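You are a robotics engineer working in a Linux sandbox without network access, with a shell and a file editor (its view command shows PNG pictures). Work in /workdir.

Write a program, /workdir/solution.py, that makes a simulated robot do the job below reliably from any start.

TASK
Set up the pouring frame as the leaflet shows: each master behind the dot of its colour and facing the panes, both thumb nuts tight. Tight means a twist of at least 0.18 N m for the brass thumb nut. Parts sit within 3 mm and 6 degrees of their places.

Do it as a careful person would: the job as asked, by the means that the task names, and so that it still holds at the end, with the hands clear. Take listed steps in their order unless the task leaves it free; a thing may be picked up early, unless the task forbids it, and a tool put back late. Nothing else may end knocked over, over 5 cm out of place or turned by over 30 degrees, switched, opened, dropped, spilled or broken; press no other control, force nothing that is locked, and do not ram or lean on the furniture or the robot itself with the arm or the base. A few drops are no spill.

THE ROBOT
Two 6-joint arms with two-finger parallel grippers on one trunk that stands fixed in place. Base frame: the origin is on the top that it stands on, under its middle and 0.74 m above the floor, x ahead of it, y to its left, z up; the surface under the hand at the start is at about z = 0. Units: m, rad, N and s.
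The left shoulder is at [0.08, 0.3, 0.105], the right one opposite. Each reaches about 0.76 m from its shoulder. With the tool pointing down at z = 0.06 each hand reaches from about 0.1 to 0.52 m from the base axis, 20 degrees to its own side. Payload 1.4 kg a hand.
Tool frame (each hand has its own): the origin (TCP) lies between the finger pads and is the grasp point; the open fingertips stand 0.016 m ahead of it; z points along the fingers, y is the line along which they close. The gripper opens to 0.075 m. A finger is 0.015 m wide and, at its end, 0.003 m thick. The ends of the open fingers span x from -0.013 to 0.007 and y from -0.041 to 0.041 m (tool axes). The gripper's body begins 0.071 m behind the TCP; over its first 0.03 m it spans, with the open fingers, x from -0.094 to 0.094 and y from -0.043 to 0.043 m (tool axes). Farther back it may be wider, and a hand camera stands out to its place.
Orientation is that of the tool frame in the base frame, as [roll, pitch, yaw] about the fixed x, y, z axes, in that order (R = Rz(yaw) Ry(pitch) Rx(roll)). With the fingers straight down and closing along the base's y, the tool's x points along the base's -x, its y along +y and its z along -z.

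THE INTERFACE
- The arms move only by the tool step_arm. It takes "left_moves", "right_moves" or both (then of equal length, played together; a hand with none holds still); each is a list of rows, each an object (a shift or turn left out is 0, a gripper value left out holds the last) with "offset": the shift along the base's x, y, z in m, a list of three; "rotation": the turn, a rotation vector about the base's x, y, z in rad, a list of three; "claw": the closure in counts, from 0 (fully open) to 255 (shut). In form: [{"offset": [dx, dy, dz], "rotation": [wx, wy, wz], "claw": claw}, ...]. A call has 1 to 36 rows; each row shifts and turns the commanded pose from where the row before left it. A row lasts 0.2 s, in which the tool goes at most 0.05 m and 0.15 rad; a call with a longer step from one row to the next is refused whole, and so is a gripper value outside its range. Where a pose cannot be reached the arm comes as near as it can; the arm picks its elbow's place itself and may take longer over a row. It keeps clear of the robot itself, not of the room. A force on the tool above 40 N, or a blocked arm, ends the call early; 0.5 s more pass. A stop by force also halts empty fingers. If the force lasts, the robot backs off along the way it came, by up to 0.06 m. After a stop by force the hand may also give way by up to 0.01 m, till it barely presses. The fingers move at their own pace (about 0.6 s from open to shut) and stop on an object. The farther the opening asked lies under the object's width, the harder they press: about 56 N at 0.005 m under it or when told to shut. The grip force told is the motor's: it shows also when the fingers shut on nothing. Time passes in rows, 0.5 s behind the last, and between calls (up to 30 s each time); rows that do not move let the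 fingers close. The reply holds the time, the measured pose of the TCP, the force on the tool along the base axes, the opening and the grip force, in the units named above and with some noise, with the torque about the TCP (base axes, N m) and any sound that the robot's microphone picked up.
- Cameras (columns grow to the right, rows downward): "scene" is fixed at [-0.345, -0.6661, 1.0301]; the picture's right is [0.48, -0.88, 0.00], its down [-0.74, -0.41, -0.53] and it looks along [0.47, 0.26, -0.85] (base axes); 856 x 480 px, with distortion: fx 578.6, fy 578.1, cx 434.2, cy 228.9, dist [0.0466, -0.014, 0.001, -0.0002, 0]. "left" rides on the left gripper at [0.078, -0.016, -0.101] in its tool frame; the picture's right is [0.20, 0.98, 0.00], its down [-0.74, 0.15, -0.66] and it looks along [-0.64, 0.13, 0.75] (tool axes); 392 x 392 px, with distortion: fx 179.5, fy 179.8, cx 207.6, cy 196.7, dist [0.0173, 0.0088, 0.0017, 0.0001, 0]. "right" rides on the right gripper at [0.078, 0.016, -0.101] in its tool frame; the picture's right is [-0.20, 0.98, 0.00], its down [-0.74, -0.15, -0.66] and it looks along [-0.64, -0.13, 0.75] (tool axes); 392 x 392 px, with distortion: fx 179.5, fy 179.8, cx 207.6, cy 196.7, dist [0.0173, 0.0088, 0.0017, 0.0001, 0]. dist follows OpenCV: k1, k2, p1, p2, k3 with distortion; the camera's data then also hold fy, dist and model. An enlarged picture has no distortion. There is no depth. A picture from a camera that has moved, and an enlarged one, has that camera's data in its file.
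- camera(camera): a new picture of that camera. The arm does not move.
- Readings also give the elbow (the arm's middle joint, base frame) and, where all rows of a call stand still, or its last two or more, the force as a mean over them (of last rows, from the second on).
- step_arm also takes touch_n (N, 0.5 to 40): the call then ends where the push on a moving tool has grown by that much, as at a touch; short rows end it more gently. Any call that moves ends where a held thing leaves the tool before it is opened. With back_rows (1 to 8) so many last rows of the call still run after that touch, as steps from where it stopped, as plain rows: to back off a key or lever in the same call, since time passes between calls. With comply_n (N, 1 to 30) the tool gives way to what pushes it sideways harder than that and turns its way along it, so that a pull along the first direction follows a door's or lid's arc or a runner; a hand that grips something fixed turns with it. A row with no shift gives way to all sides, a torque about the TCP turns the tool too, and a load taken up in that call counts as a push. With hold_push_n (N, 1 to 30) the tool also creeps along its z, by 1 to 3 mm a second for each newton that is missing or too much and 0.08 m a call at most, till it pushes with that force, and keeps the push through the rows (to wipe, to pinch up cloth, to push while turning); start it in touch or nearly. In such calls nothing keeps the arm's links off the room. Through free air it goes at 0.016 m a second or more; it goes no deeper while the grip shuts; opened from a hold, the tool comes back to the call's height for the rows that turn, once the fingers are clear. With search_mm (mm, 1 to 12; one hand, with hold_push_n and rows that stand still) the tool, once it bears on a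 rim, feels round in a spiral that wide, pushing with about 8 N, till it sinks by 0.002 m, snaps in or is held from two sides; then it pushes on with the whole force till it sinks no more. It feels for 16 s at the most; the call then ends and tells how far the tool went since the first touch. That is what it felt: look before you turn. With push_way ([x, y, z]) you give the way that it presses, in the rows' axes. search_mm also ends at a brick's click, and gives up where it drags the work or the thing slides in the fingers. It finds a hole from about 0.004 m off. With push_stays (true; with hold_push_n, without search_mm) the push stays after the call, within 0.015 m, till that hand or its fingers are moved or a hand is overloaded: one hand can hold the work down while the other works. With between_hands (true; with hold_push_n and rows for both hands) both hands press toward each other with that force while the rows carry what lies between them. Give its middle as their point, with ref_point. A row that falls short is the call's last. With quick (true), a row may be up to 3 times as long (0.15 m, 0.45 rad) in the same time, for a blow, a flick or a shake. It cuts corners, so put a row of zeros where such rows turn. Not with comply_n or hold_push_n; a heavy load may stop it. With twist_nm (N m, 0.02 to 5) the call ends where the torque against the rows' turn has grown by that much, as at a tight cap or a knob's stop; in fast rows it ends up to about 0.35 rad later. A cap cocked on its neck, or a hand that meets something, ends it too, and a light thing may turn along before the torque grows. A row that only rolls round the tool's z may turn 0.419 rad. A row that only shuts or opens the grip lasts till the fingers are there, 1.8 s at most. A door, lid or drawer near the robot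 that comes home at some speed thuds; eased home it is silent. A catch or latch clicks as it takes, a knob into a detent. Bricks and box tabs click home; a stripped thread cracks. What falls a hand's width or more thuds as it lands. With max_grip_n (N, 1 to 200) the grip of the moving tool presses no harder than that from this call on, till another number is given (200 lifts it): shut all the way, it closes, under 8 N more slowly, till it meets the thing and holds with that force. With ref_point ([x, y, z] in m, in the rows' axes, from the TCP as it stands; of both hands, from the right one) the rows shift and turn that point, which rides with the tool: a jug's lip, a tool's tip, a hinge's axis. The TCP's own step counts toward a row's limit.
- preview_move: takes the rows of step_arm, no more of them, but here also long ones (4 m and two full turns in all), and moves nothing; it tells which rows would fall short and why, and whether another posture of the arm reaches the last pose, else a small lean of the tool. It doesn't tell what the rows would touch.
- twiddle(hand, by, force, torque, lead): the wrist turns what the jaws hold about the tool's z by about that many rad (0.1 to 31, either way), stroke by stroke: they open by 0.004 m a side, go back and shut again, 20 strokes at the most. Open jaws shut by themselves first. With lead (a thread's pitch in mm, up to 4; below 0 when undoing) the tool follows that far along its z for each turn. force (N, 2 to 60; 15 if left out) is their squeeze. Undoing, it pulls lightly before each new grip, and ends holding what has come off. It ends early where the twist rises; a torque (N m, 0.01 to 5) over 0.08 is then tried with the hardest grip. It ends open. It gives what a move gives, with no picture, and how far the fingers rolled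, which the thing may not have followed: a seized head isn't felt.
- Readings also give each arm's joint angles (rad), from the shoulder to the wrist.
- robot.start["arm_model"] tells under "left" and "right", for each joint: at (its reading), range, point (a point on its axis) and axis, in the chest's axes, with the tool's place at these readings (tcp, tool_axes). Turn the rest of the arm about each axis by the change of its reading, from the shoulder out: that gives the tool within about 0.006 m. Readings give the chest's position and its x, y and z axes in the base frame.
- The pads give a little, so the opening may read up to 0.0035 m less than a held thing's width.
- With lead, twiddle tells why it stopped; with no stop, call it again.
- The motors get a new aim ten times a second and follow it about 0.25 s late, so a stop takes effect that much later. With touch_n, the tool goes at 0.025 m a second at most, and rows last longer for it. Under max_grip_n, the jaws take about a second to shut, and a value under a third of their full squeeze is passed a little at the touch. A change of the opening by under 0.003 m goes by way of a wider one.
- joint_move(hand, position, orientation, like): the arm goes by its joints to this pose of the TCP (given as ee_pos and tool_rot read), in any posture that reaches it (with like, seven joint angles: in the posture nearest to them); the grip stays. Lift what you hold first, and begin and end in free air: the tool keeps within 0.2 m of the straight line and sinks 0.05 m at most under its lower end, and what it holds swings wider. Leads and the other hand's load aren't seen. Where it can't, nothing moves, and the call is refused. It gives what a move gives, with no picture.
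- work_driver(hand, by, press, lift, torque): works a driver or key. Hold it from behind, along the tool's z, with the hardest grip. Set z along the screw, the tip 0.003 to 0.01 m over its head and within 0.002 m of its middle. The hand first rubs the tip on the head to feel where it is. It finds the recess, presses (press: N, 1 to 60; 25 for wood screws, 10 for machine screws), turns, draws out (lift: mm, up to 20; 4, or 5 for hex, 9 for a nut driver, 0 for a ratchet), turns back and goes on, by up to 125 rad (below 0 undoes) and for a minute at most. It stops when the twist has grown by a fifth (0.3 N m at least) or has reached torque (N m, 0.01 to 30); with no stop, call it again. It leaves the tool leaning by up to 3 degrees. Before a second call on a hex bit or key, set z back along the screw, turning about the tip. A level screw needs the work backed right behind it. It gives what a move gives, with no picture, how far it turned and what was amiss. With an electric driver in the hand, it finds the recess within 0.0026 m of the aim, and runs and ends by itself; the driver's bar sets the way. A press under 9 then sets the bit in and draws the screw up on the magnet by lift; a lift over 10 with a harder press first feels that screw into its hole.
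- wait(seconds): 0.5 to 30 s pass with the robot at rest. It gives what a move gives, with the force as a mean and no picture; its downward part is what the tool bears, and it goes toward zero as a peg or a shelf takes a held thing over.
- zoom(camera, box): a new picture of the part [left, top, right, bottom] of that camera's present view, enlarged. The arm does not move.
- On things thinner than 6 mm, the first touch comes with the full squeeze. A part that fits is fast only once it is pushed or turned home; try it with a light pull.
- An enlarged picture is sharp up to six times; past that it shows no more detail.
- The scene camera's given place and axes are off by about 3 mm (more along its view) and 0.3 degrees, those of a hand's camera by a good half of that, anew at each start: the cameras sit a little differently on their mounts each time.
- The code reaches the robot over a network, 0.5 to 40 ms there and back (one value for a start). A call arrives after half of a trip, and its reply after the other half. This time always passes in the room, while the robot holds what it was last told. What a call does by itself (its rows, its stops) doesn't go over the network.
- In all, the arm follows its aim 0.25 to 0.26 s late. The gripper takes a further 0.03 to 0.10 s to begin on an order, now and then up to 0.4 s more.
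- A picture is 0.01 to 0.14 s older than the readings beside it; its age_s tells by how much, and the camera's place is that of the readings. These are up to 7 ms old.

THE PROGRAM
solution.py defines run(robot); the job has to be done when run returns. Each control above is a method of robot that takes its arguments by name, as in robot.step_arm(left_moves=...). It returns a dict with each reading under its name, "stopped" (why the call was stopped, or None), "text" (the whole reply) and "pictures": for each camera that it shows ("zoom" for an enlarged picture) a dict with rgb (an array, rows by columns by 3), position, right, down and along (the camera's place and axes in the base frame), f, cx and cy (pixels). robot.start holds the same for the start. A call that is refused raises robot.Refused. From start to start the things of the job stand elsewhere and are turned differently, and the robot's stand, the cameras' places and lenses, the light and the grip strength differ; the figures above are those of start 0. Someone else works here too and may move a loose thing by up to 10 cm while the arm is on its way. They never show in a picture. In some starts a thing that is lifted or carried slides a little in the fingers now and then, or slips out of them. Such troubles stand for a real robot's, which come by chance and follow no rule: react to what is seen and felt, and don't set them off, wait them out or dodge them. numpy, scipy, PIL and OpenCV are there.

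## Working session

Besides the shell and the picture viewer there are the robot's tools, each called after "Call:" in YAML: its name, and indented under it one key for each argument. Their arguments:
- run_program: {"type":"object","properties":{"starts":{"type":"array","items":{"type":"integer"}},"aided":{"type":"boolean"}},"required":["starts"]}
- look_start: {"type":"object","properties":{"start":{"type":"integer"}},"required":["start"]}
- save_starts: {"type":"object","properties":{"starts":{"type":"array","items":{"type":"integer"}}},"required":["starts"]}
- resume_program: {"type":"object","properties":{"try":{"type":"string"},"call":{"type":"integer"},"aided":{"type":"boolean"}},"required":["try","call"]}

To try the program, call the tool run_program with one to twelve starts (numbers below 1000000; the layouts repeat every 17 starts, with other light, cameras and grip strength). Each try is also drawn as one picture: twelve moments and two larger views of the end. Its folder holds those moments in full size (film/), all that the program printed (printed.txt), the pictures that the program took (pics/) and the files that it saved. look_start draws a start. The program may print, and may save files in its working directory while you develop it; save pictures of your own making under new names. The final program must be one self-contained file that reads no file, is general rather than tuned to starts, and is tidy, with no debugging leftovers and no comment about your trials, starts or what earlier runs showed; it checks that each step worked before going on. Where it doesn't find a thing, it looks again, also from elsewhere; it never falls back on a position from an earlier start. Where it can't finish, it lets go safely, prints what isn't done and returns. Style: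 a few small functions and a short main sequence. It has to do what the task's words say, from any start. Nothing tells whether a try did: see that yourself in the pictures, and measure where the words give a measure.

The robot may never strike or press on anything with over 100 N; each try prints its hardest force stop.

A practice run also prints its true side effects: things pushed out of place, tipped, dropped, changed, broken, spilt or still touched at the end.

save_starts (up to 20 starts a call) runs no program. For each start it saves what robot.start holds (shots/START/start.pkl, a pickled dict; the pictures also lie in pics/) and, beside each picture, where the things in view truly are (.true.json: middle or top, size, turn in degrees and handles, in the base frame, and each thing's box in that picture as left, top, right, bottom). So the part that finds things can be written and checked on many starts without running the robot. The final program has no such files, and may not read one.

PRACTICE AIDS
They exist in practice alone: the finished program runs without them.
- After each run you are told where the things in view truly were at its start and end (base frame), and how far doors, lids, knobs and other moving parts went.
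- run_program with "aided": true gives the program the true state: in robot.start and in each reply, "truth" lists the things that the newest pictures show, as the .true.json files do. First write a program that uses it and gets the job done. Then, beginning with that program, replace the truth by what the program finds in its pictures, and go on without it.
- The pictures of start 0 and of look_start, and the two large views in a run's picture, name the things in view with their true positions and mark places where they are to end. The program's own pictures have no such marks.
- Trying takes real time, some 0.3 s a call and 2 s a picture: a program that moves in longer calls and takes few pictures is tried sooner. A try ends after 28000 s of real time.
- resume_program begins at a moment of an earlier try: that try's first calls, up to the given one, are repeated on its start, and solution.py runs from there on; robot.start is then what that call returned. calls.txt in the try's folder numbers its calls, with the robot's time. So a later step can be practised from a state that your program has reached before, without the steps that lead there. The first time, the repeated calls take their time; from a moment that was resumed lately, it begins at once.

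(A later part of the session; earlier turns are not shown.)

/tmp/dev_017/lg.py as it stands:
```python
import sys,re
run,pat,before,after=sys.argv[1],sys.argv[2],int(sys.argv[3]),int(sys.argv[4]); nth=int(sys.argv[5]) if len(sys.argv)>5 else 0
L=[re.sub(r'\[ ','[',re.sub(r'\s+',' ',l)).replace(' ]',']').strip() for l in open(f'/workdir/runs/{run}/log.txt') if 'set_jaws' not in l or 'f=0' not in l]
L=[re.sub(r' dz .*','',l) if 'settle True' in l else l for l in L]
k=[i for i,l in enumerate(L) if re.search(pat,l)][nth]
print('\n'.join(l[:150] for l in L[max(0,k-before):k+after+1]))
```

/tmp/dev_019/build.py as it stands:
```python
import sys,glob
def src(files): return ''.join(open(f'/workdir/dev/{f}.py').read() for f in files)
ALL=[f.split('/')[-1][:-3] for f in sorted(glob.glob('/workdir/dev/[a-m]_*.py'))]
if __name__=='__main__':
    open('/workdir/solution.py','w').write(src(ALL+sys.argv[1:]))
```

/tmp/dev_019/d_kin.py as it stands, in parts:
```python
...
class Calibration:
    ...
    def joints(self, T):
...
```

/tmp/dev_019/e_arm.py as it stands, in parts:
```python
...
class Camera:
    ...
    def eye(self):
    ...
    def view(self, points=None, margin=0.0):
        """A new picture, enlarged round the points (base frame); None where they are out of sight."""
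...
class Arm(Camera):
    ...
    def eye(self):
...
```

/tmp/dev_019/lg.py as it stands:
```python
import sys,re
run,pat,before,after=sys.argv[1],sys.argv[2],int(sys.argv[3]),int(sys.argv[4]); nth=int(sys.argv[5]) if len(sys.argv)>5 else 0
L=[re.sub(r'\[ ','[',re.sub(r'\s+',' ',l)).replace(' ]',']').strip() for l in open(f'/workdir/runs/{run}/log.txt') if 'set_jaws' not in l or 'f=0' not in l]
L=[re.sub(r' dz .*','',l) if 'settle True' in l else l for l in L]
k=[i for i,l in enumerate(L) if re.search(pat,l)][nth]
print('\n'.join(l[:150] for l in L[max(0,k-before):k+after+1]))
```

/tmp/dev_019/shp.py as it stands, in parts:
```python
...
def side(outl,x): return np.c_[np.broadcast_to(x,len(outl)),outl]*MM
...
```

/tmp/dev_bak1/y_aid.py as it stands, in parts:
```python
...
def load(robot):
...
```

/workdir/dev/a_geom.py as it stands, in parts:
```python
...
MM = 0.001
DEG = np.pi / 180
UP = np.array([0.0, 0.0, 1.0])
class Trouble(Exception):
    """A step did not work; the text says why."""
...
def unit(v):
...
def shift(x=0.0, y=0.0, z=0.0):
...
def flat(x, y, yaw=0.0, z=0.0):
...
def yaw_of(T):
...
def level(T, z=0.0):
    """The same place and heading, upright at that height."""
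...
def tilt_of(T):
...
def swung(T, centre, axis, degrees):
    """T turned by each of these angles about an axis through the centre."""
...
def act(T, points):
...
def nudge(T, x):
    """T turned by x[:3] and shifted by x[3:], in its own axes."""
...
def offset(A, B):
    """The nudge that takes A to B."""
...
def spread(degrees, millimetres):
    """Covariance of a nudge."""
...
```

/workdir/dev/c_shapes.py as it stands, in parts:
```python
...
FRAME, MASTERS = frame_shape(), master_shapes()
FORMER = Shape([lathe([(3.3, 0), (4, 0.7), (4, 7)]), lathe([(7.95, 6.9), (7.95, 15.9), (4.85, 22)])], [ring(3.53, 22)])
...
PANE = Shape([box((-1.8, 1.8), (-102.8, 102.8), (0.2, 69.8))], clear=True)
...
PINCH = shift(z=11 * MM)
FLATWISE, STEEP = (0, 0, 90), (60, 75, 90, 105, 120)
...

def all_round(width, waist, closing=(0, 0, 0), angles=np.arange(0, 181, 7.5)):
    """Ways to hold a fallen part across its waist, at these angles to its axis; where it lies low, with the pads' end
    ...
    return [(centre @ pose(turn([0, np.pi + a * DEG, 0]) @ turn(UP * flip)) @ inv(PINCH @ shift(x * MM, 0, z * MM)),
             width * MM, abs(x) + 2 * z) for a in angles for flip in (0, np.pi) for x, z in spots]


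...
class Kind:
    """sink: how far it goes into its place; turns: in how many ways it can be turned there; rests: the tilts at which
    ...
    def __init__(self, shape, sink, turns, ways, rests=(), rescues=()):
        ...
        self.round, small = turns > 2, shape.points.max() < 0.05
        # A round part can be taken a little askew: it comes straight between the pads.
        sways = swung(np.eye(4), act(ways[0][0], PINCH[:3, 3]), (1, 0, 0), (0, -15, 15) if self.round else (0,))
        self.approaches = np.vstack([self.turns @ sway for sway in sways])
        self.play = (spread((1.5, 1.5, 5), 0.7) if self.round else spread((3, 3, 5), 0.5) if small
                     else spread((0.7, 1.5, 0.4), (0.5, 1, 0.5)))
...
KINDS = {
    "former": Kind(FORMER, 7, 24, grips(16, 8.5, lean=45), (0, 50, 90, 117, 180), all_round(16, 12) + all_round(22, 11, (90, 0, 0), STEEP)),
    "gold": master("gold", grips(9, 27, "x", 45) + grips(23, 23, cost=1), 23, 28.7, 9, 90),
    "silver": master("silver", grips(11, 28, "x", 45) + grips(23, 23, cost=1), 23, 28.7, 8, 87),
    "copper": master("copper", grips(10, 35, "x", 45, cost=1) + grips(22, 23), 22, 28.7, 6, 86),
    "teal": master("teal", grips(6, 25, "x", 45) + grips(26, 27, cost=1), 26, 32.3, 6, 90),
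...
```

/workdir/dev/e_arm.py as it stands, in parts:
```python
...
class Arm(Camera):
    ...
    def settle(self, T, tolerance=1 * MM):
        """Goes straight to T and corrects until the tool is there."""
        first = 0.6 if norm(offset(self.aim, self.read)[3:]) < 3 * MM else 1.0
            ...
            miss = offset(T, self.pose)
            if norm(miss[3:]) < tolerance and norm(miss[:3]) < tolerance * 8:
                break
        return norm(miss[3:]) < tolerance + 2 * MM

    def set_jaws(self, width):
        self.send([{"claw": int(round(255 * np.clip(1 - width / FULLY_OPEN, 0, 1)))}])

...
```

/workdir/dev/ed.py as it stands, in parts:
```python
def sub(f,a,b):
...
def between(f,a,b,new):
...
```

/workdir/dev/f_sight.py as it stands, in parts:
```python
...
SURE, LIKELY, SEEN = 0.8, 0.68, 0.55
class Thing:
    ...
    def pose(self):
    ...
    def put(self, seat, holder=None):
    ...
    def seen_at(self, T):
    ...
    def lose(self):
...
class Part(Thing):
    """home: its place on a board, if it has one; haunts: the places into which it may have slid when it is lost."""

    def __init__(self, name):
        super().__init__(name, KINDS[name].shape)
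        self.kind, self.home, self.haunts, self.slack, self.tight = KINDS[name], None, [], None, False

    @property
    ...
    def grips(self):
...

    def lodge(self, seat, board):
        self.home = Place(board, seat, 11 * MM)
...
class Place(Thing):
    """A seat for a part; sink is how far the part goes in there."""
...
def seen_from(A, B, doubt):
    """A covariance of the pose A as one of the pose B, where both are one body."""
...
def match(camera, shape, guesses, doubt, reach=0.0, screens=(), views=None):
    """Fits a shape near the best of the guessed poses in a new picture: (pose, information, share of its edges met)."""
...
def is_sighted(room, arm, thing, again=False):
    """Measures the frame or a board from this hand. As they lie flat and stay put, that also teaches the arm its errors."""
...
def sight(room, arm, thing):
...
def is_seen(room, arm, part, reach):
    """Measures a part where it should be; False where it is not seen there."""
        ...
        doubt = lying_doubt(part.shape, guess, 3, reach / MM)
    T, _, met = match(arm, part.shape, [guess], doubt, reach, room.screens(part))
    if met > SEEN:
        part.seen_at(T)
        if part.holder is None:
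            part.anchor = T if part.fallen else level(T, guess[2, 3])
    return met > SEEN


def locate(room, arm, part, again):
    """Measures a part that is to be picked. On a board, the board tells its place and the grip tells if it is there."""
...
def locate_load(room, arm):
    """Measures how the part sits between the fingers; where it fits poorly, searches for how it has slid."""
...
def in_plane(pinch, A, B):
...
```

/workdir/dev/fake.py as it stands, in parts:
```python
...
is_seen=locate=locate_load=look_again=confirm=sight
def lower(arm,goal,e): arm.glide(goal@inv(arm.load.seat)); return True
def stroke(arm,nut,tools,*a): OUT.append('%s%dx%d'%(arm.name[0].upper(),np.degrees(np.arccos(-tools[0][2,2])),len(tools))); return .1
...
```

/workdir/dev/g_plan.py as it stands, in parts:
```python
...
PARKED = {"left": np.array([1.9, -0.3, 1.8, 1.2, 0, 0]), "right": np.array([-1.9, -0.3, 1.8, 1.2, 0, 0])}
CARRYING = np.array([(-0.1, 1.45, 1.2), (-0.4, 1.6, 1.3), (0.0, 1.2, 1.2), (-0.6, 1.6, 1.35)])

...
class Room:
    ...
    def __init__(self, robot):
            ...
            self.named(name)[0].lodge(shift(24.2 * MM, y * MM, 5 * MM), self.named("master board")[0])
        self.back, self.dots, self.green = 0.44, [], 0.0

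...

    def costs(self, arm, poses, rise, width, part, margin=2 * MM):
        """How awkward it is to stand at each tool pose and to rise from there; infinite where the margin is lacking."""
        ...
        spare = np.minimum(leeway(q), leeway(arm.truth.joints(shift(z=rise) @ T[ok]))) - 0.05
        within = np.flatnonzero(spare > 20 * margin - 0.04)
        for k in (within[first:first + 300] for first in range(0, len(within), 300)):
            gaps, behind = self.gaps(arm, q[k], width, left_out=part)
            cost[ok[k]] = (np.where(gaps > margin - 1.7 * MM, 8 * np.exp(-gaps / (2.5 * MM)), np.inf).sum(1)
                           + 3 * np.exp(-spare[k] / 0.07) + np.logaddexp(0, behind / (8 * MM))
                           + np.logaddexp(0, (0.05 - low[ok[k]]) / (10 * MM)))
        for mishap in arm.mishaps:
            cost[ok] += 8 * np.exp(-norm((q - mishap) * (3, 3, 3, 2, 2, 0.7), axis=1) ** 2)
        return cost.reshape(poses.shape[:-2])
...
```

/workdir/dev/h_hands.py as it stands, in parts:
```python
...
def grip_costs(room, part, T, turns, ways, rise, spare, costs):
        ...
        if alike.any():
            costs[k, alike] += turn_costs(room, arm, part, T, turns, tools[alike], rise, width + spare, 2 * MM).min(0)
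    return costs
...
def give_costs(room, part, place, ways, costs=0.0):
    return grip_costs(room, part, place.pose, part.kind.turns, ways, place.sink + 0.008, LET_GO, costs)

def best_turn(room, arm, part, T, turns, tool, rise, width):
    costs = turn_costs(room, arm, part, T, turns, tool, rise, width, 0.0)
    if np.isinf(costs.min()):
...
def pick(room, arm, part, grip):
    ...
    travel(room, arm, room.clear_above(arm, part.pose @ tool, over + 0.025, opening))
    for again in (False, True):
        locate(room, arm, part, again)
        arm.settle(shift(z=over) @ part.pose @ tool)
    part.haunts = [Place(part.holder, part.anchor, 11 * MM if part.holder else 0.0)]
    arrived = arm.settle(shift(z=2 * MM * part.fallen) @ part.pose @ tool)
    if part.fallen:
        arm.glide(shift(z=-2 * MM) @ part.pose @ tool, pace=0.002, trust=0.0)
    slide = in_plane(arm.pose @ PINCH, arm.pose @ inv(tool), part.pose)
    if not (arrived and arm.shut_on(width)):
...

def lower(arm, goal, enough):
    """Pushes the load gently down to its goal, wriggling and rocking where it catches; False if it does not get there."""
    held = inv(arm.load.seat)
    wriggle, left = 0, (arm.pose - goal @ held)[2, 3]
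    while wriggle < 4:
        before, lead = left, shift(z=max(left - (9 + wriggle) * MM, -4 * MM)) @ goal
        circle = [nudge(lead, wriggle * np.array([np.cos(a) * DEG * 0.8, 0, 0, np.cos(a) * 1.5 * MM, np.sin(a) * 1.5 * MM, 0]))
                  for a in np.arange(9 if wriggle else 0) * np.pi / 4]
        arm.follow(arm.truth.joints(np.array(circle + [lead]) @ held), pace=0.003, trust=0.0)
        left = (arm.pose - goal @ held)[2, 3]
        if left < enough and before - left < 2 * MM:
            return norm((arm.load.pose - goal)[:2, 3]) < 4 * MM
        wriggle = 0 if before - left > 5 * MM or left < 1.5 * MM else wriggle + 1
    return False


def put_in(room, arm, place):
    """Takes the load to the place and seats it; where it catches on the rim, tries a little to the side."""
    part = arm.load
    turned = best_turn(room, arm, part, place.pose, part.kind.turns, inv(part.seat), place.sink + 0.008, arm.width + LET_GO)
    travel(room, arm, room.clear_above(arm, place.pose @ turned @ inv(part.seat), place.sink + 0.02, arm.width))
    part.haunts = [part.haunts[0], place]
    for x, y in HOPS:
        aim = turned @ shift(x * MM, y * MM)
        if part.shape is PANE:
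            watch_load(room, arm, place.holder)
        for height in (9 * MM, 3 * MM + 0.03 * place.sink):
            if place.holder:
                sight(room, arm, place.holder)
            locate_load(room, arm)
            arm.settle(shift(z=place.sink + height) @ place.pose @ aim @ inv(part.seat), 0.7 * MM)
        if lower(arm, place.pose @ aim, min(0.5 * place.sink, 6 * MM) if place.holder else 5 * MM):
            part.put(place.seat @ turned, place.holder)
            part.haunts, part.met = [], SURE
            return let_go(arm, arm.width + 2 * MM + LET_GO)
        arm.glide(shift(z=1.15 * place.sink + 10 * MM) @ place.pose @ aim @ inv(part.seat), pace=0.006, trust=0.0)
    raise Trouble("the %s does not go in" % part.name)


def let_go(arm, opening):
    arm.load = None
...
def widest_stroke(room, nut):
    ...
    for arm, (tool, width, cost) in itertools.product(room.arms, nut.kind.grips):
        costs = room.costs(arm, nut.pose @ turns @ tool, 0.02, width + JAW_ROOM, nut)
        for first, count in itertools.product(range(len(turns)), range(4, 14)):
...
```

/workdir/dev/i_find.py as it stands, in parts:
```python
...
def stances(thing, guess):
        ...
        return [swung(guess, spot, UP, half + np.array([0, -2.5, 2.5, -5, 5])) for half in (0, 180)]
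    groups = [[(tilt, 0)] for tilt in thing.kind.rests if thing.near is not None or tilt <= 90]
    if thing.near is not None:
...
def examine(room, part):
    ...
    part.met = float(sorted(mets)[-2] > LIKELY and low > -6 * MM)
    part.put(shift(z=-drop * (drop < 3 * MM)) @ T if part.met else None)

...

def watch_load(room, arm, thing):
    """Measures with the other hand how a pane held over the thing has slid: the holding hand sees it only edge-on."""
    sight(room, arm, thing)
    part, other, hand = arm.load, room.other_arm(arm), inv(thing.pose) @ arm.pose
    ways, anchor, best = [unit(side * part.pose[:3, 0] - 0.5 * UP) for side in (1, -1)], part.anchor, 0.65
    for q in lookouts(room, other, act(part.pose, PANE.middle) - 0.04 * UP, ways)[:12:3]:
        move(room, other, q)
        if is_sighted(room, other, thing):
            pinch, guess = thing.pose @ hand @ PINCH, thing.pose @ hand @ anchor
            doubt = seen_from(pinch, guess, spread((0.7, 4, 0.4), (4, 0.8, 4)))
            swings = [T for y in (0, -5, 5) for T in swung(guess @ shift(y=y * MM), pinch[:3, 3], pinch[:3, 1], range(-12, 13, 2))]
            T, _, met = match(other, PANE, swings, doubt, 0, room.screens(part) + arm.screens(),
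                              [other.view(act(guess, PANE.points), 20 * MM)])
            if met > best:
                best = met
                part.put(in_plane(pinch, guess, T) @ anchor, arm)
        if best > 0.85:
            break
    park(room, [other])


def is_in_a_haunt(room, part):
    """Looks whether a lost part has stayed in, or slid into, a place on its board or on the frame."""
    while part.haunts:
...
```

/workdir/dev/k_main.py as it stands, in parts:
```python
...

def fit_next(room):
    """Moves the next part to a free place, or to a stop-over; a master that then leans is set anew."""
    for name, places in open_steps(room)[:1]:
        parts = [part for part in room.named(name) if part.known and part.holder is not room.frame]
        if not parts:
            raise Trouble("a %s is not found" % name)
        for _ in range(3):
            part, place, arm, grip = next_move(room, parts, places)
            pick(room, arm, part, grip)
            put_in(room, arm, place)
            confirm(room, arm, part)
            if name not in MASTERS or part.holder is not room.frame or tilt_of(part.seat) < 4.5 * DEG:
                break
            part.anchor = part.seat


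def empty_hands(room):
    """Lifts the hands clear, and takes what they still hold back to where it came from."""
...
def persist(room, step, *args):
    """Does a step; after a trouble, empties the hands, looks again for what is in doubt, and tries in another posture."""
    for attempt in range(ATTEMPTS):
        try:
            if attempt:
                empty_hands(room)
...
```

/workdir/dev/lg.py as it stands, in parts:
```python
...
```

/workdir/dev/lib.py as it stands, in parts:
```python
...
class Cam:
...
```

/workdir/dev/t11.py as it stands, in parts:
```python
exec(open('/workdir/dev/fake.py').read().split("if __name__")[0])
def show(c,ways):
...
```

```bash
cd /workdir; mkdir -p /tmp/dev_021 && cp dev/*.py /tmp/dev_021/; cat dev/ed.py dev/mkdrop.py | head -20; cat > /tmp/e1.py <<'E'
import sys; sys.path.insert(0,'/workdir/dev')
from ed import *
# --- kinds
sub('c_shapes','''        # A round part can be taken a little askew: it comes straight between the pads.
        sways = swung(np.eye(4), act(ways[0][0], PINCH[:3, 3]), (1, 0, 0), (0, -15, 15) if self.round else (0,))
        self.approaches = np.vstack([self.turns @ sway for sway in sways])
''','''        # A round part can be taken a little askew, as it comes straight between the pads; a former drops into its hole so.
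        sways = swung(np.eye(4), act(ways[0][0], PINCH[:3, 3]), (1, 0, 0), (0, -15, 15) if self.round else (0,))
        leans = swung(np.eye(4), UP * 1.5 * MM, (0, 1, 0), (0, -7.5, 7.5, -15, 15) if shape is FORMER else (0,))
        self.approaches, self.drops = (np.vstack([self.turns @ T for T in tilts]) for tilts in (sways, leans))
''')
sub('c_shapes','''    "former": Kind(FORMER, 7, 24, grips(16, 8.5, lean=45), (0, 50, 90, 117, 180), all_round(16, 12) + all_round(22, 11, (90, 0, 0), STEEP)),''',
'''    "former": Kind(FORMER, 7, 24, grips(16, 8.5, lean=45), (0, 90, 117, 180),
                   all_round(16, 12) + all_round(16, 15, cost=4) + all_round(22, 11, (90, 0, 0), STEEP)),''')
sub('c_shapes','def all_round(width, waist, closing=(0, 0, 0), angles=np.arange(0, 181, 7.5)):','def all_round(width, waist, closing=(0, 0, 0), angles=np.arange(0, 181, 7.5), cost=0.0):')
sub('c_shapes','width * MM, abs(x) + 2 * z) for a','width * MM, cost + abs(x) + 2 * z) for a')
# --- arm
sub('e_arm','''        """Goes straight to T and corrects until the tool is there."""''','''        """Goes straight to T and corrects until the tool is there; a posture that is not reached is shunned for a while."""''')
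sub('e_arm','''            if norm(miss[3:]) < tolerance and norm(miss[:3]) < tolerance * 8:
                break
        return norm(miss[3:]) < tolerance + 2 * MM
''','''            if norm(miss[3:]) < tolerance and norm(miss[:3]) < tolerance * 8:
                break
        arrived = norm(miss[3:]) < tolerance + 2 * MM
        self.mishaps += [self.truth.joints(T)] * (not arrived)
        return arrived
''')
# --- parts
sub('f_sight','''    """home: its place on a board, if it has one; haunts: the places into which it may have slid when it is lost."""''',
'''    """home: its place on a board, if it has one; haunts: the places into which it may have slid when it is lost;
    rescued: whether it lay on its side when it was last picked."""''')
sub('f_sight','''        self.kind, self.home, self.haunts, self.slack, self.tight = KINDS[name], None, [], None, False
''','''        self.kind, self.home, self.haunts, self.slack = KINDS[name], None, [], None
        self.rescued = self.tight = False
''')
sub('f_sight','''    def lodge(self, seat, board):''','''    def turns_for(self, place):
        return self.kind.drops if place.holder and (self.fallen or self.rescued) else self.kind.turns

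    def stands_true(self):
        """Whether it was seen upright and right down in its place, and facing the right way."""
        miss = offset(self.anchor, self.seat)
        return norm(miss[:2]) < 4.5 * DEG and (self.kind.round or abs(miss[2]) < 4 * DEG) and miss[5] < 1.7 * MM

    def lodge(self, seat, board):''')
sub('f_sight','''    T, _, met = match(arm, part.shape, [guess], doubt, reach, room.screens(part))
    if met > SEEN:
        part.seen_at(T)
        if part.holder is None:
            part.anchor = T if part.fallen else level(T, guess[2, 3])
    return met > SEEN
''','''    T, _, met = match(arm, part.shape, [guess] + [part.pose] * part.rescued, doubt, reach, room.screens(part))
    if met < (SURE if part.fallen and part.kind.round else SEEN):
        return False
    part.seen_at(T)
    if part.holder is None:
        part.anchor = T if part.fallen else level(T, guess[2, 3])
    return True
''')
# --- planning
sub('g_plan','self.back, self.dots, self.green = 0.44, [], 0.0','self.back, self.dots, self.green, self.margin = 0.44, [], 0.0, MARGIN')
sub('g_plan','''CARRYING = ''','''MARGIN, BRUSHING = 0.3 * MM, -4 * MM
CARRYING = ''')
sub('g_plan','def costs(self, arm, poses, rise, width, part, margin=2 * MM):','def costs(self, arm, poses, rise, width, part, margin):')
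sub('g_plan','spare > 20 * margin - 0.04)','spare > max(20 * min(margin, 0), -0.04))')
sub('g_plan','''np.where(gaps > margin - 1.7 * MM, 8 * np.exp(-gaps / (2.5 * MM)), np.inf).sum(1)
''','''np.where(gaps > margin, 8 * np.exp(-gaps / (2.5 * MM)), np.inf).sum(1)
                           + 8 * np.exp(-gaps[:, 1:11].min(1) / (6 * MM))
''')
sub('g_plan','cost[ok] += 8 * np.exp(-norm((q - mishap)','cost[ok] += 12 * np.exp(-norm((q - mishap)')
sub('h_hands','rise, width + spare, 2 * MM).min(0)','rise, width + spare, room.margin).min(0)')
sub('h_hands','grip_costs(room, part, place.pose, part.kind.turns, ways,','grip_costs(room, part, place.pose, part.turns_for(place), ways,')
sub('h_hands','tool, rise, width, 0.0)','tool, rise, width, BRUSHING)')
sub('h_hands','width + JAW_ROOM, nut)','width + JAW_ROOM, nut, room.margin)')
between('h_hands','    for again in (False, True):','    slide = in_plane','''    for again in (False, True):
        locate(room, arm, part, again)
        arm.settle(shift(z=over) @ part.pose @ tool)
    part.haunts, part.rescued = [Place(part.holder, part.anchor, 11 * MM if part.holder else 0.0)], part.fallen
    arrived = arm.settle(shift(z=2 * MM * part.fallen) @ part.pose @ tool)
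    if part.fallen:
        arm.glide(shift(z=-2 * MM) @ part.pose @ tool, pace=0.002, trust=0.0)
''')
between('h_hands','def lower(','def let_go','''def lower(arm, goal, enough):
    """Pushes the load gently down to its goal, wriggling and rocking where it catches; False if it does not get there."""
    held = inv(arm.load.seat)
    wriggle, left = 0, (arm.pose - goal @ held)[2, 3]
    while wriggle < 4:
        before, lead = left, shift(z=max(left - (9 + wriggle) * MM, -4 * MM)) @ goal
        circle = [nudge(lead, wriggle * np.array([np.cos(a) * DEG * 0.8, 0, 0, np.cos(a) * 1.5 * MM, np.sin(a) * 1.5 * MM, 0]))
                  for a in np.arange(9 if wriggle else 0) * np.pi / 4]
        arm.follow(arm.truth.joints(np.array(circle + [lead]) @ held), pace=0.003, trust=0.0)
        left = (arm.pose - goal @ held)[2, 3]
        if norm((arm.load.pose - goal)[:2, 3]) > 4.2 * MM:
            break
        if left < enough and before - left < 2 * MM:
            return True
        wriggle = 0 if before - left > 5 * MM or left < 1.5 * MM else wriggle + 1
    return False


def check_former(room, arm, place):
    """Checks that the former under a master's place still stands in its hole."""
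    for former in room.named("former"):
        if former.holder is room.frame is place.holder and norm((former.anchor - place.seat)[:2, 3]) < 6 * MM:
            if not is_seen(room, arm, former, 0.0):
                former.lose()
                raise Trouble("a former may be out of its hole")


def put_in(room, arm, place):
    """Takes the load to the place and seats it; where it catches on the rim, looks closer and tries a little to the side."""
    part = arm.load
    turned = best_turn(room, arm, part, place.pose, part.turns_for(place), inv(part.seat), place.sink + 0.008, arm.width + LET_GO)
    travel(room, arm, room.clear_above(arm, place.pose @ turned @ inv(part.seat), place.sink + 0.02, arm.width))
    part.haunts = [part.haunts[0], place]
    enough = min(0.5 * place.sink, 6 * MM) + 8 * MM * tilt_of(turned) if place.holder else 5 * MM
    for hop, (x, y) in enumerate(HOPS):
        aim = turned @ shift(x * MM, y * MM)
        if hop and part.name in MASTERS:
            check_former(room, arm, place)
        if place.holder and not part.kind.round and (hop or part.rescued or part.shape is PANE):
            watch_load(room, arm, place.holder)
        for height in (9 * MM, 3 * MM + 0.03 * place.sink):
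            if place.holder:
                sight(room, arm, place.holder)
            locate_load(room, arm)
            arm.settle(shift(z=place.sink + height) @ place.pose @ aim @ inv(part.seat), 0.7 * MM)
        if lower(arm, place.pose @ aim, enough):
            released = part.pose
            part.put(place.seat @ flat(0, 0, yaw_of(turned)), place.holder)
            part.haunts, part.met = [place], SURE
            part.seen_at(released)
            return let_go(arm, arm.width + 2 * MM + LET_GO)
        arm.glide(shift(z=1.15 * place.sink + 14 * MM) @ place.pose @ aim @ inv(part.seat), pace=0.006, trust=0.0)
    raise Trouble("the %s does not go in" % part.name)


''')
# --- finding
sub('i_find','''    groups = [[(tilt, 0)] for tilt in thing.kind.rests if thing.near is not None or tilt <= 90]''',
'''    tilts = {*thing.kind.rests, 50} if thing.kind.round else thing.kind.rests
    groups = [[(tilt, 0)] for tilt in sorted(tilts) if thing.near is not None or tilt <= 90]''')
sub('i_find','shift(z=-drop * (drop < 3 * MM)) @ T','shift(z=-drop if abs(drop) < 3 * MM else max(-low, 0)) @ T')
between('i_find','def watch_load(','def is_in_a_haunt','''def watch_load(room, arm, thing):
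    """Measures with the other hand how a part held over the thing has slid, which the holding hand sees poorly."""
    sight(room, arm, thing)
    part, other, hand = arm.load, room.other_arm(arm), inv(thing.pose) @ arm.pose
    ways, anchor, best = [unit(side * arm.pose[:3, 1] - 0.5 * UP) for side in (1, -1)], part.anchor, 0.65
    for q in lookouts(room, other, act(part.pose, part.shape.middle) - 0.04 * UP, ways)[:12:3]:
        move(room, other, q)
        if is_sighted(room, other, thing):
            pinch, guess = thing.pose @ hand @ PINCH, thing.pose @ hand @ anchor
            doubt = seen_from(pinch, guess, spread((0.7, 4, 0.4), (4, 0.8, 4)) + part.slack * part.rescued)
            swings = [T for step in np.outer((0, -5 * MM, 5 * MM), np.cross(pinch[:3, 1], UP))
                      for T in swung(shift(*step) @ guess, pinch[:3, 3], pinch[:3, 1], range(-12, 13, 2))]
            T, _, met = match(other, part.shape, swings, doubt, 0, room.screens(part) + arm.screens(),
                              [other.view(act(guess, part.shape.points), 20 * MM)])
            if met > best:
                best = met
                part.put(in_plane(pinch, guess, T) @ anchor, arm)
        if best > 0.85:
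            break
    park(room, [other])


''')
# --- main
between('k_main','def fit_next(','def empty_hands','''def fit_next(room):
    """Moves the next part to a free place, or to a stop-over; one that does not stand true in the frame is set anew."""
    for name, places in open_steps(room)[:1]:
        parts = [part for part in room.named(name) if part.known and part.holder is not room.frame]
        if not parts:
            raise Trouble("a %s is not found" % name)
        for _ in range(3):
            part, place, arm, grip = next_move(room, parts, places)
            pick(room, arm, part, grip)
            put_in(room, arm, place)
            confirm(room, arm, part)
            if part.holder is not room.frame or name in ("plate", "nut") or part.stands_true():
                break
            part.anchor, parts, places = part.seat, [part], [place]


''')
sub('k_main','''    """Does a step; after a trouble, empties the hands, looks again for what is in doubt, and tries in another posture."""
    for attempt in range(ATTEMPTS):
        try:
''','''    """Does a step; after a trouble, empties the hands, looks again for what is in doubt, and tries in another posture,
    if need be with less room for the hand."""
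    for attempt in range(ATTEMPTS):
        room.margin = MARGIN - max(attempt - 1, 0) * 0.8 * MM
        try:
''')
E
python3 /tmp/e1.py; python3 dev/build.py z_util y_aid; python3 dev/lint.py; python3 dev/t11.py 021_start1 | cut -c1-250
```

```text
def sub(f,a,b):
    f='/workdir/dev/'+f+'.py'; s=open(f).read(); assert s.count(a)==1,(f,s.count(a),a); open(f,'w').write(s.replace(a,b))
def between(f,a,b,new):
    p='/workdir/dev/'+f+'.py'; s=open(p).read(); i=s.index(a); j=s.index(b,i) if b else len(s); open(p,'w').write(s[:i]+new+s[j:])
import pickle,sys
F=dict(drop={'former':[1,2,4],'nut':[1,2]},skip=['gold','silver','copper','teal','divider','pane'])
M=lambda *n: dict(drop={k:[1] for k in n},skip=['divider','pane','plate','nut'])
D=dict(drop={'divider':[1,2,3],'plate':[1]},skip=['pane','nut'])
P={0:F,3:F,6:dict(F,undo=1),1:M('silver','gold','teal'),4:M('gold','copper','teal'),7:M('silver','copper','teal'),9:M('silver','gold','copper'),10:M('silver','gold','copper','teal'),2:D,5:D,8:D,11:D}
L=[(list(map(float,pickle.load(open(f'shots/{s}/start.pkl','rb'))['pictures']['scene']['position'])),p) for s,p in P.items()]
open('dev/y_drop.py','w').write('\nPLANS=%r\n'%L+'''PLAN, CARRIES, RNG, GONE, SEEN_PARTS = {}, {}, np.random.default_rng(int(time.time() * 1e3) % 10**9), [], []
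_put_in, _run2, _tighten, _open, _find = put_in, run, tighten, open_steps, find
def put_in(room, arm, place):
    part = arm.load
    if PLAN and part not in SEEN_PARTS:
        SEEN_PARTS.append(part); CARRIES[part.name] = CARRIES.get(part.name, 0) + 1
        if CARRIES[part.name] in PLAN['drop'].get(part.name, []):
            turned = best_turn(room, arm, part, place.pose, part.kind.turns, inv(part.seat), place.sink + 0.008, arm.width + LET_GO)
            path, pace = room.route(arm, room.clear_above(arm, place.pose @ turned @ inv(part.seat), place.sink + 0.02, arm.width))
            k = max(2, int(len(path) * RNG.uniform(0.1, 0.9)))
unused jpath
unused json
unused os
unused time
1925 lines; longest 268
021_start1
 as is {'L45-/16': 19, 'L52-/16': 15, 'L60-/16': 15, 'L67-/16': 14, 'L75-/16': 14, 'L82-/16': 15, 'L90-/16': 17, 'R67-/16': 14, 'R75-/16': 14, 'R82-/16': 15, 'R90-/16': 17}
 lying 0 {}
 lying 90 {'L45+/16': 8, 'L52+/16': 7, 'L60+/16': 5, 'L67+/16': 4, 'R67-/16': 13}
 lying 180 {'L67-/16': 13, 'R67-/16': 13}
 lying 270 {'L67-/16': 14, 'R45+/16': 8, 'R52+/16': 7, 'R60+/16': 5, 'R67+/16': 4}
 give {'L30+/16': 7, 'L30-/16': 14, 'L38+/16': 8, 'L38-/16': 11, 'L45+/16': 11, 'L45-/16': 11, 'L52+/16': 14, 'L52-/16': 11, 'L60+/16': 20, 'L60-/16': 13, 'L67-/16': 16, 'R30+/16': 8, 'R30-/16': 10, 'R38+/16': 9, 'R38-/16': 9, 'R45+/16': 12, 'R45-/16
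 give {'L30+/16': 7, 'L30-/16': 6, 'L38+/16': 8, 'L38-/16': 7, 'L45+/16': 10, 'L45-/16': 8, 'L52+/16': 12, 'L52-/16': 9, 'L60+/16': 18, 'L60-/16': 11, 'L67-/16': 14, 'R30+/16': 7, 'R30-/16': 6, 'R38+/16': 8, 'R38-/16': 7, 'R45+/16': 10, 'R45-/16': 8,
 give {'L30+/16': 7, 'L30-/16': 6, 'L38+/16': 8, 'L38-/16': 7, 'L45+/16': 10, 'L45-/16': 8, 'L52+/16': 13, 'L52-/16': 9, 'L60+/16': 17, 'L60-/16': 11, 'L67-/16': 14, 'R30+/16': 7, 'R30-/16': 6, 'R38+/16': 8, 'R38-/16': 7, 'R45+/16': 10, 'R45-/16': 8,
 give {'L30+/16': 7, 'L30-/16': 10, 'L38+/16': 8, 'L38-/16': 9, 'L45+/16': 11, 'L45-/16': 9, 'L52+/16': 15, 'L52-/16': 10, 'L60-/16': 13, 'L67-/16': 16, 'R30+/16': 8, 'R38+/16': 9, 'R38-/16': 20, 'R45+/16': 11, 'R45-/16': 18, 'R52+/16': 14, 'R52-/16'
```

```bash
cd /workdir; cat > /tmp/e2.py <<'E'
import sys; sys.path.insert(0,'/workdir/dev')
from ed import *
sub('f_sight','''        return self.kind.drops if place.holder and (self.fallen or self.rescued) else self.kind.turns
''','''        askew = self.rescued if isinstance(self.holder, Arm) else self.fallen
        return self.kind.drops if askew and place.holder else self.kind.turns
''')
E
python3 /tmp/e2.py; for k in 0 1; do python3 dev/lg.py 021_start5 'divider is not where it was seen' 14 0 $k | grep -v 'TRUTH\|FRAME' | tail -7 | cut -c1-120; done;  python3 dev/lg.py 021_start5 'does not go in' 98 0 | grep -v TRUTH | head -24 | cut -c1-120; python3 dev/lg.py 021_start2 'board is not where' 24 0 | grep -v TRUTH | tail -5 | cut -c1-120
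```

```text
detour cost 51 tilt 90 at [146. 141. 3.]
== divider [0.36 0.13 0.] left lean 90 w 24 at [3. 0. 10.] t 1552.7
#390 left DIVIDER met 0.00 [-0. -0. 0. -0. 0. -0.] at [358. 92. 4.]
!! TROUBLE the divider is not where it was seen in pick t 1589.8
== divider [0.33 0.09 0.02] left lean 105 w 24 at [4. -0. 43.] t 2327.2
#760 left DIVIDER met 0.00 [-0. -0. 0. -0. 0. -0.] at [365. 78. 14.]
!! TROUBLE the divider is not where it was seen in pick t 2344.1
== divider [0.3 0.29 0.] left lean 75 w 24 at [2. -0. 75.] t 844.9
#247 left DIVIDER met 0.90 [0.7 -3.2 1.4 4.6 2.9 -2.3] at [337. 286. 2.]
settle True t=860 miss [0.2 0.1 -0.1 -0.7 0.2 -0.5]
#248 left DIVIDER met 0.85 [0.2 1.6 0.8 -1. -0.5 0.5] at [337. 285. 2.]
settle True t=864 miss [-0.1 0.2 -0. -0.6 -0. -0.1]
settle True t=866 miss [-0.1 0. -0.1 0.3 -0.1 0.9]
set_jaws 0.0 -> 22.8 f=54
#249 left DIVIDER met 0.88 [-0.1 -1.7 2. -0.3 -0.9 -0.7] at [336. 287. 58.]
locate_load divider true-believed [0.02 -0.77 4.61] tilt 90 span 7/9.0 at [48. 241. 56.]
put_in None [161.12 -135.68 -0.2]
#250 left DIVIDER met 0.89 [0.1 -5.1 1.4 7.7 0.4 0.6] at [161. -129. 74.]
locate_load divider true-believed [1.39 -2.89 0.66] tilt 2 span 80/80.0 at [-136. -169. 73.]
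settle True t=886 miss [-0.3 0.1 -0.3 0.1 0.1 -0.2]
#251 left DIVIDER met 0.83 [0. -5.1 1.5 7.8 0.4 0.7] at [162. -136. 49.]
locate_load divider true-believed [3.54 -1.38 -0.23] tilt 2 span 80/79.7 at [-136. -176. 48.]
settle False t=894 miss [0.1 -0.4 0.3 0.2 -0.9 3.1] dz +4.7 +4.2 +3.1 +3.5 +3.2 +3.2 +2.8 +3.0 +3.0 +3.1
push lag [0.19 -0.66 9.69] on frame [-135.89 -178.38 6.4]
push lag [1.7 -0.26 10.85] on frame [-135.46 -178.53 7.42]
push lag [2.1 -0.46 11.3] on frame [-135.4 -178.86 7.76]
push lag [2.02 -1.65 12.89] on frame [-135.68 -180.39 8.82]
push lag [0.04 1.51 -5.86] on frame [-136.62 -174.18 3.52]
#252 left DIVIDER met 0.93 [0.1 -4.9 1.4 7.7 0.5 0.5] at [162. -134. 44.]
locate_load divider true-believed [3.9 -2.14 0.6] tilt 2 span 80/80.0 at [-136. -174. 43.]
settle True t=922 miss [0.2 0. -0.1 0.2 0.1 -0.]
push lag [5.46 3.04 10.73] on frame [25.58 213.37 15.43]
push lag [5.96 3.92 11.81] on frame [26.27 214.51 15.53]
push lag [-0.11 0.38 1.51] on frame [18.62 210.28 29.23]
#1112 left DIVIDER_BOARD met 0.43 [0. 0.1 -0.3 3.3 -1.1 1.4] at [362. 396. 8.]
!! TROUBLE the divider board is not where it was seen in put_in t 2397.0
```

```bash
cd /workdir; ls; ls dev; wc -l dev/[a-k]_*.py; cat dev/build.py; cat dev/a_geom.py
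```

```text
__pycache__
dev
pics
runs
shots
solution.py
start0
007_start6.pkl
007_start7.pkl
__pycache__
a_geom.py
b_vision.py
build.py
c1.py
c2.py
c3.py
c4.py
c_shapes.py
d1.py
d2.py
d3.py
d4.py
d5.py
d6.py
d7.py
d8.py
d_kin.py
e1.py
e_arm.py
ed.py
err1.py
err2.py
err3.py
f2.py
f3.py
f_sight.py
fake.py
fit.py
g.py
g2.py
g3.py
g_plan.py
geo.py
h_hands.py
i_find.py
k_main.py
kin.py
lags.py
lg.py
lib.py
lint.py
list.py
mkdrop.py
mm.py
mont.py
mv.py
ns.py
p1.py
p2.py
s1.py
s2.py
s3.py
s4.py
shp.py
sl.py
st.py
t1.py
t10.py
t11.py
t12.py
t2.py
t3.py
t4.py
t5.py
t6.py
t7.py
t8.py
t9.py
t_kin.py
t_plan.py
top.py
v
vis.py
w1.py
w2.py
w3.py
w4.py
x1.py
x2.py
x3.py
x4.py
x5.py
x_body.py
y_aid.py
y_drop.py
z_util.py
  189 dev/a_geom.py
  133 dev/b_vision.py
  122 dev/c_shapes.py
   94 dev/d_kin.py
  131 dev/e_arm.py
  215 dev/f_sight.py
  165 dev/g_plan.py
  212 dev/h_hands.py
  373 dev/i_find.py
  180 dev/k_main.py
 1814 total
import sys,glob
def src(files): return ''.join(open(f'/workdir/dev/{f}.py').read() for f in files)
ALL=[f.split('/')[-1][:-3] for f in sorted(glob.glob('/workdir/dev/[a-m]_*.py'))]
if __name__=='__main__':
    open('/workdir/solution.py','w').write(src(ALL+sys.argv[1:]))
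"""Sets up the pouring frame: formers, masters, dividers, panes, top plate and thumb nuts."""
import copy
import itertools

import cv2
import numpy as np
from numpy.linalg import inv, norm
from scipy.optimize import least_squares, linear_sum_assignment
from scipy.spatial import ConvexHull
from scipy.spatial.transform import Rotation

MM = 0.001
DEG = np.pi / 180
UP = np.array([0.0, 0.0, 1.0])


class Trouble(Exception):
    """A step did not work; the text says why."""


# ---------------------------------------------------------------- poses

def unit(v):
    return np.asarray(v, float) / norm(v)


def turn(vector):
    return cv2.Rodrigues(np.asarray(vector, float))[0]


def turn_vector(matrix):
    return Rotation.from_matrix(matrix).as_rotvec()


def pose(rot=np.eye(3), pos=(0, 0, 0)):
    T = np.tile(np.eye(4), np.broadcast_shapes(np.shape(rot)[:-2], np.shape(pos)[:-1]) + (1, 1))
    T[..., :3, :3], T[..., :3, 3] = rot, pos
    return T


def shift(x=0.0, y=0.0, z=0.0):
    return pose(pos=np.stack(np.broadcast_arrays(x, y, z), -1))


def flat(x, y, yaw=0.0, z=0.0):
    return pose(turn(UP * yaw), (x, y, z))


def yaw_of(T):
    return np.arctan2(T[1, 0] - T[0, 1], T[0, 0] + T[1, 1])


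def level(T, z=0.0):
    """The same place and heading, upright at that height."""
    return flat(T[0, 3], T[1, 3], yaw_of(T), z)


def tilt_of(T):
    return np.arccos(np.clip(T[2, 2], -1, 1))


def swung(T, centre, axis, degrees):
    """T turned by each of these angles about an axis through the centre."""
    return [pose(turn(np.asarray(axis) * a * DEG), centre) @ shift(*-np.asarray(centre)) @ T for a in degrees]


def act(T, points):
    return np.asarray(points) @ np.swapaxes(T[..., :3, :3], -1, -2) + (T[:, None, :3, 3] if T.ndim > 2 else T[:3, 3])


def nudge(T, x):
    """T turned by x[:3] and shifted by x[3:], in its own axes."""
    return T @ pose(turn(x[:3]), x[3:])


def offset(A, B):
    """The nudge that takes A to B."""
    D = inv(A) @ B
    return np.concatenate([turn_vector(D[..., :3, :3]), D[..., :3, 3]], -1)


def adjoint(T):
    """Maps a nudge of (A @ T) to the same nudge of A."""
    R = T[:3, :3]
    return np.block([[R, np.zeros((3, 3))], [np.cross(T[:3, 3], R.T).T, R]])


def spread(degrees, millimetres):
    """Covariance of a nudge."""
    return np.diag(np.r_[np.ones(3) * degrees * DEG, np.ones(3) * millimetres * MM] ** 2)


# ---------------------------------------------------------------- shapes (built from mm)

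def box(xs, ys, zs):
    return np.array(list(itertools.product(xs, ys, zs))) * MM


def outline(corners, z):
    return np.c_[np.array(corners, float), np.full(len(corners), z)] * MM


def ring(radius, z, x=0, y=0, n=24):
    a = np.arange(n) * 2 * np.pi / n
    return outline(np.c_[x + radius * np.cos(a), y + radius * np.sin(a)], z)


def rect(hx, hy, z, x=0, y=0):
    return outline([(x - hx, y - hy), (x + hx, y - hy), (x + hx, y + hy), (x - hx, y + hy)], z)


def lathe(profile, x=0, y=0, n=24):
    return np.vstack([ring(r, z, x, y, n) for r, z in profile])


def face(points, x):
    """Points (y, z) on an upright face."""
    return np.c_[np.broadcast_to(x, len(points)), points] * MM


def disc(radius, z):
    return ring(radius, 0, 0, z)[:, :2] / MM


def slab(points, x):
    return np.vstack([face(points, x), face(points, -x)])


class Block:
    """A convex solid."""

    def __init__(self, points):
        hull = ConvexHull(points)
        eq = hull.equations
        self.points, self.planes = points, np.unique(eq.round(7), axis=0)
        self.edges = np.array([np.r_[points[np.delete(face, k)].ravel(), eq[i], eq[j]]
                               for i, face in enumerate(hull.simplices) for k, j in enumerate(hull.neighbors[i])
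                               if j > i and eq[i, :3] @ eq[j, :3] < 0.99999])

    def seen_edges(self, eye):
        """Its outline and the sharp edges that face the eye."""
        E = self.edges
        a, b = E[:, 6:9] @ eye + E[:, 9] > 0, E[:, 10:13] @ eye + E[:, 13] > 0
        return E[(a != b) | (a & b & ((E[:, 6:9] * E[:, 10:13]).sum(1) < 0.5)), :6]

    def hides(self, points, eye, grow):
        a = points @ self.planes[:, :3].T + self.planes[:, 3] - grow
        b = self.planes[:, :3] @ eye + self.planes[:, 3] - grow
        t = a / np.where(np.abs(a - b) < 1e-12, 1e-12, a - b)
        return np.where(a > 0, np.where(b > 0, 2, t), 0).max(1) < np.where((b > 0) & (a <= 0), t, 1).min(1)

    def skin(self, step):
        """Points about step apart all over its surface."""
        cloud = []
        for a, b, c in self.points[ConvexHull(self.points).simplices]:
            n = int(max(norm(b - a), norm(c - a)) / step * 1.5) + 1
            u, v = np.mgrid[:n + 1, :n + 1].reshape(2, -1, 1) / n
            cloud.append((a + u * (b - a) + v * (c - a))[(u + v)[:, 0] <= 1.0001])
        cloud = np.vstack([self.points] + cloud)
        return cloud[np.unique(np.round(cloud / step), axis=0, return_index=True)[1]]


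class Shape:
    """What a thing looks like: outlined solids (clear ones hide nothing), closed loops, open lines, and covers that only hide."""

    def __init__(self, solids=(), loops=(), lines=(), covers=(), clear=False):
        self.solids, covers = [Block(s) for s in solids], [Block(c) for c in covers]
        self.blocks, self.hiders = (self.solids, covers) if clear else (self.solids + covers,) * 2
        self.lines = np.vstack([np.zeros((0, 6))] + [np.c_[p, np.roll(p, -1, 0)] for p in loops]
                               + [np.c_[p[:-1], p[1:]] for p in lines])
        self.points = np.vstack([self.lines[:, :3]] + [b.points for b in self.blocks])
        self.length = np.ptp(self.points, axis=0).max()
        self.skin = np.vstack([b.skin(max(4 * MM, self.length / 16)) for b in self.blocks] or [self.points])
        self.middle = self.skin.mean(0)
        self.boxes = [box(*zip(b.points.min(0) / MM, b.points.max(0) / MM)) for b in self.blocks]

    def joined(self, parts):
        """One shape of this and of the parts that stand in it."""
        whole = copy.copy(self)
        for part in parts:
            blocks = [Block(act(part.anchor, solid.points)) for solid in part.shape.solids]
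            whole.solids, whole.hiders = whole.solids + blocks, whole.hiders + blocks * bool(part.shape.hiders)
            whole.points = np.vstack([whole.points, act(part.anchor, part.shape.points)])
        return whole

    def resting(self, x, y, floor, tilt, roll=0):
        """Its pose when it lies on the floor, so much tilted and rolled, with its middle over x, y."""
        T = pose(turn([0, tilt * DEG, 0]) @ turn(UP * roll * DEG)) @ shift(*-self.middle)
        return shift(x, y, floor - act(T, self.points)[:, 2].min()) @ T
```

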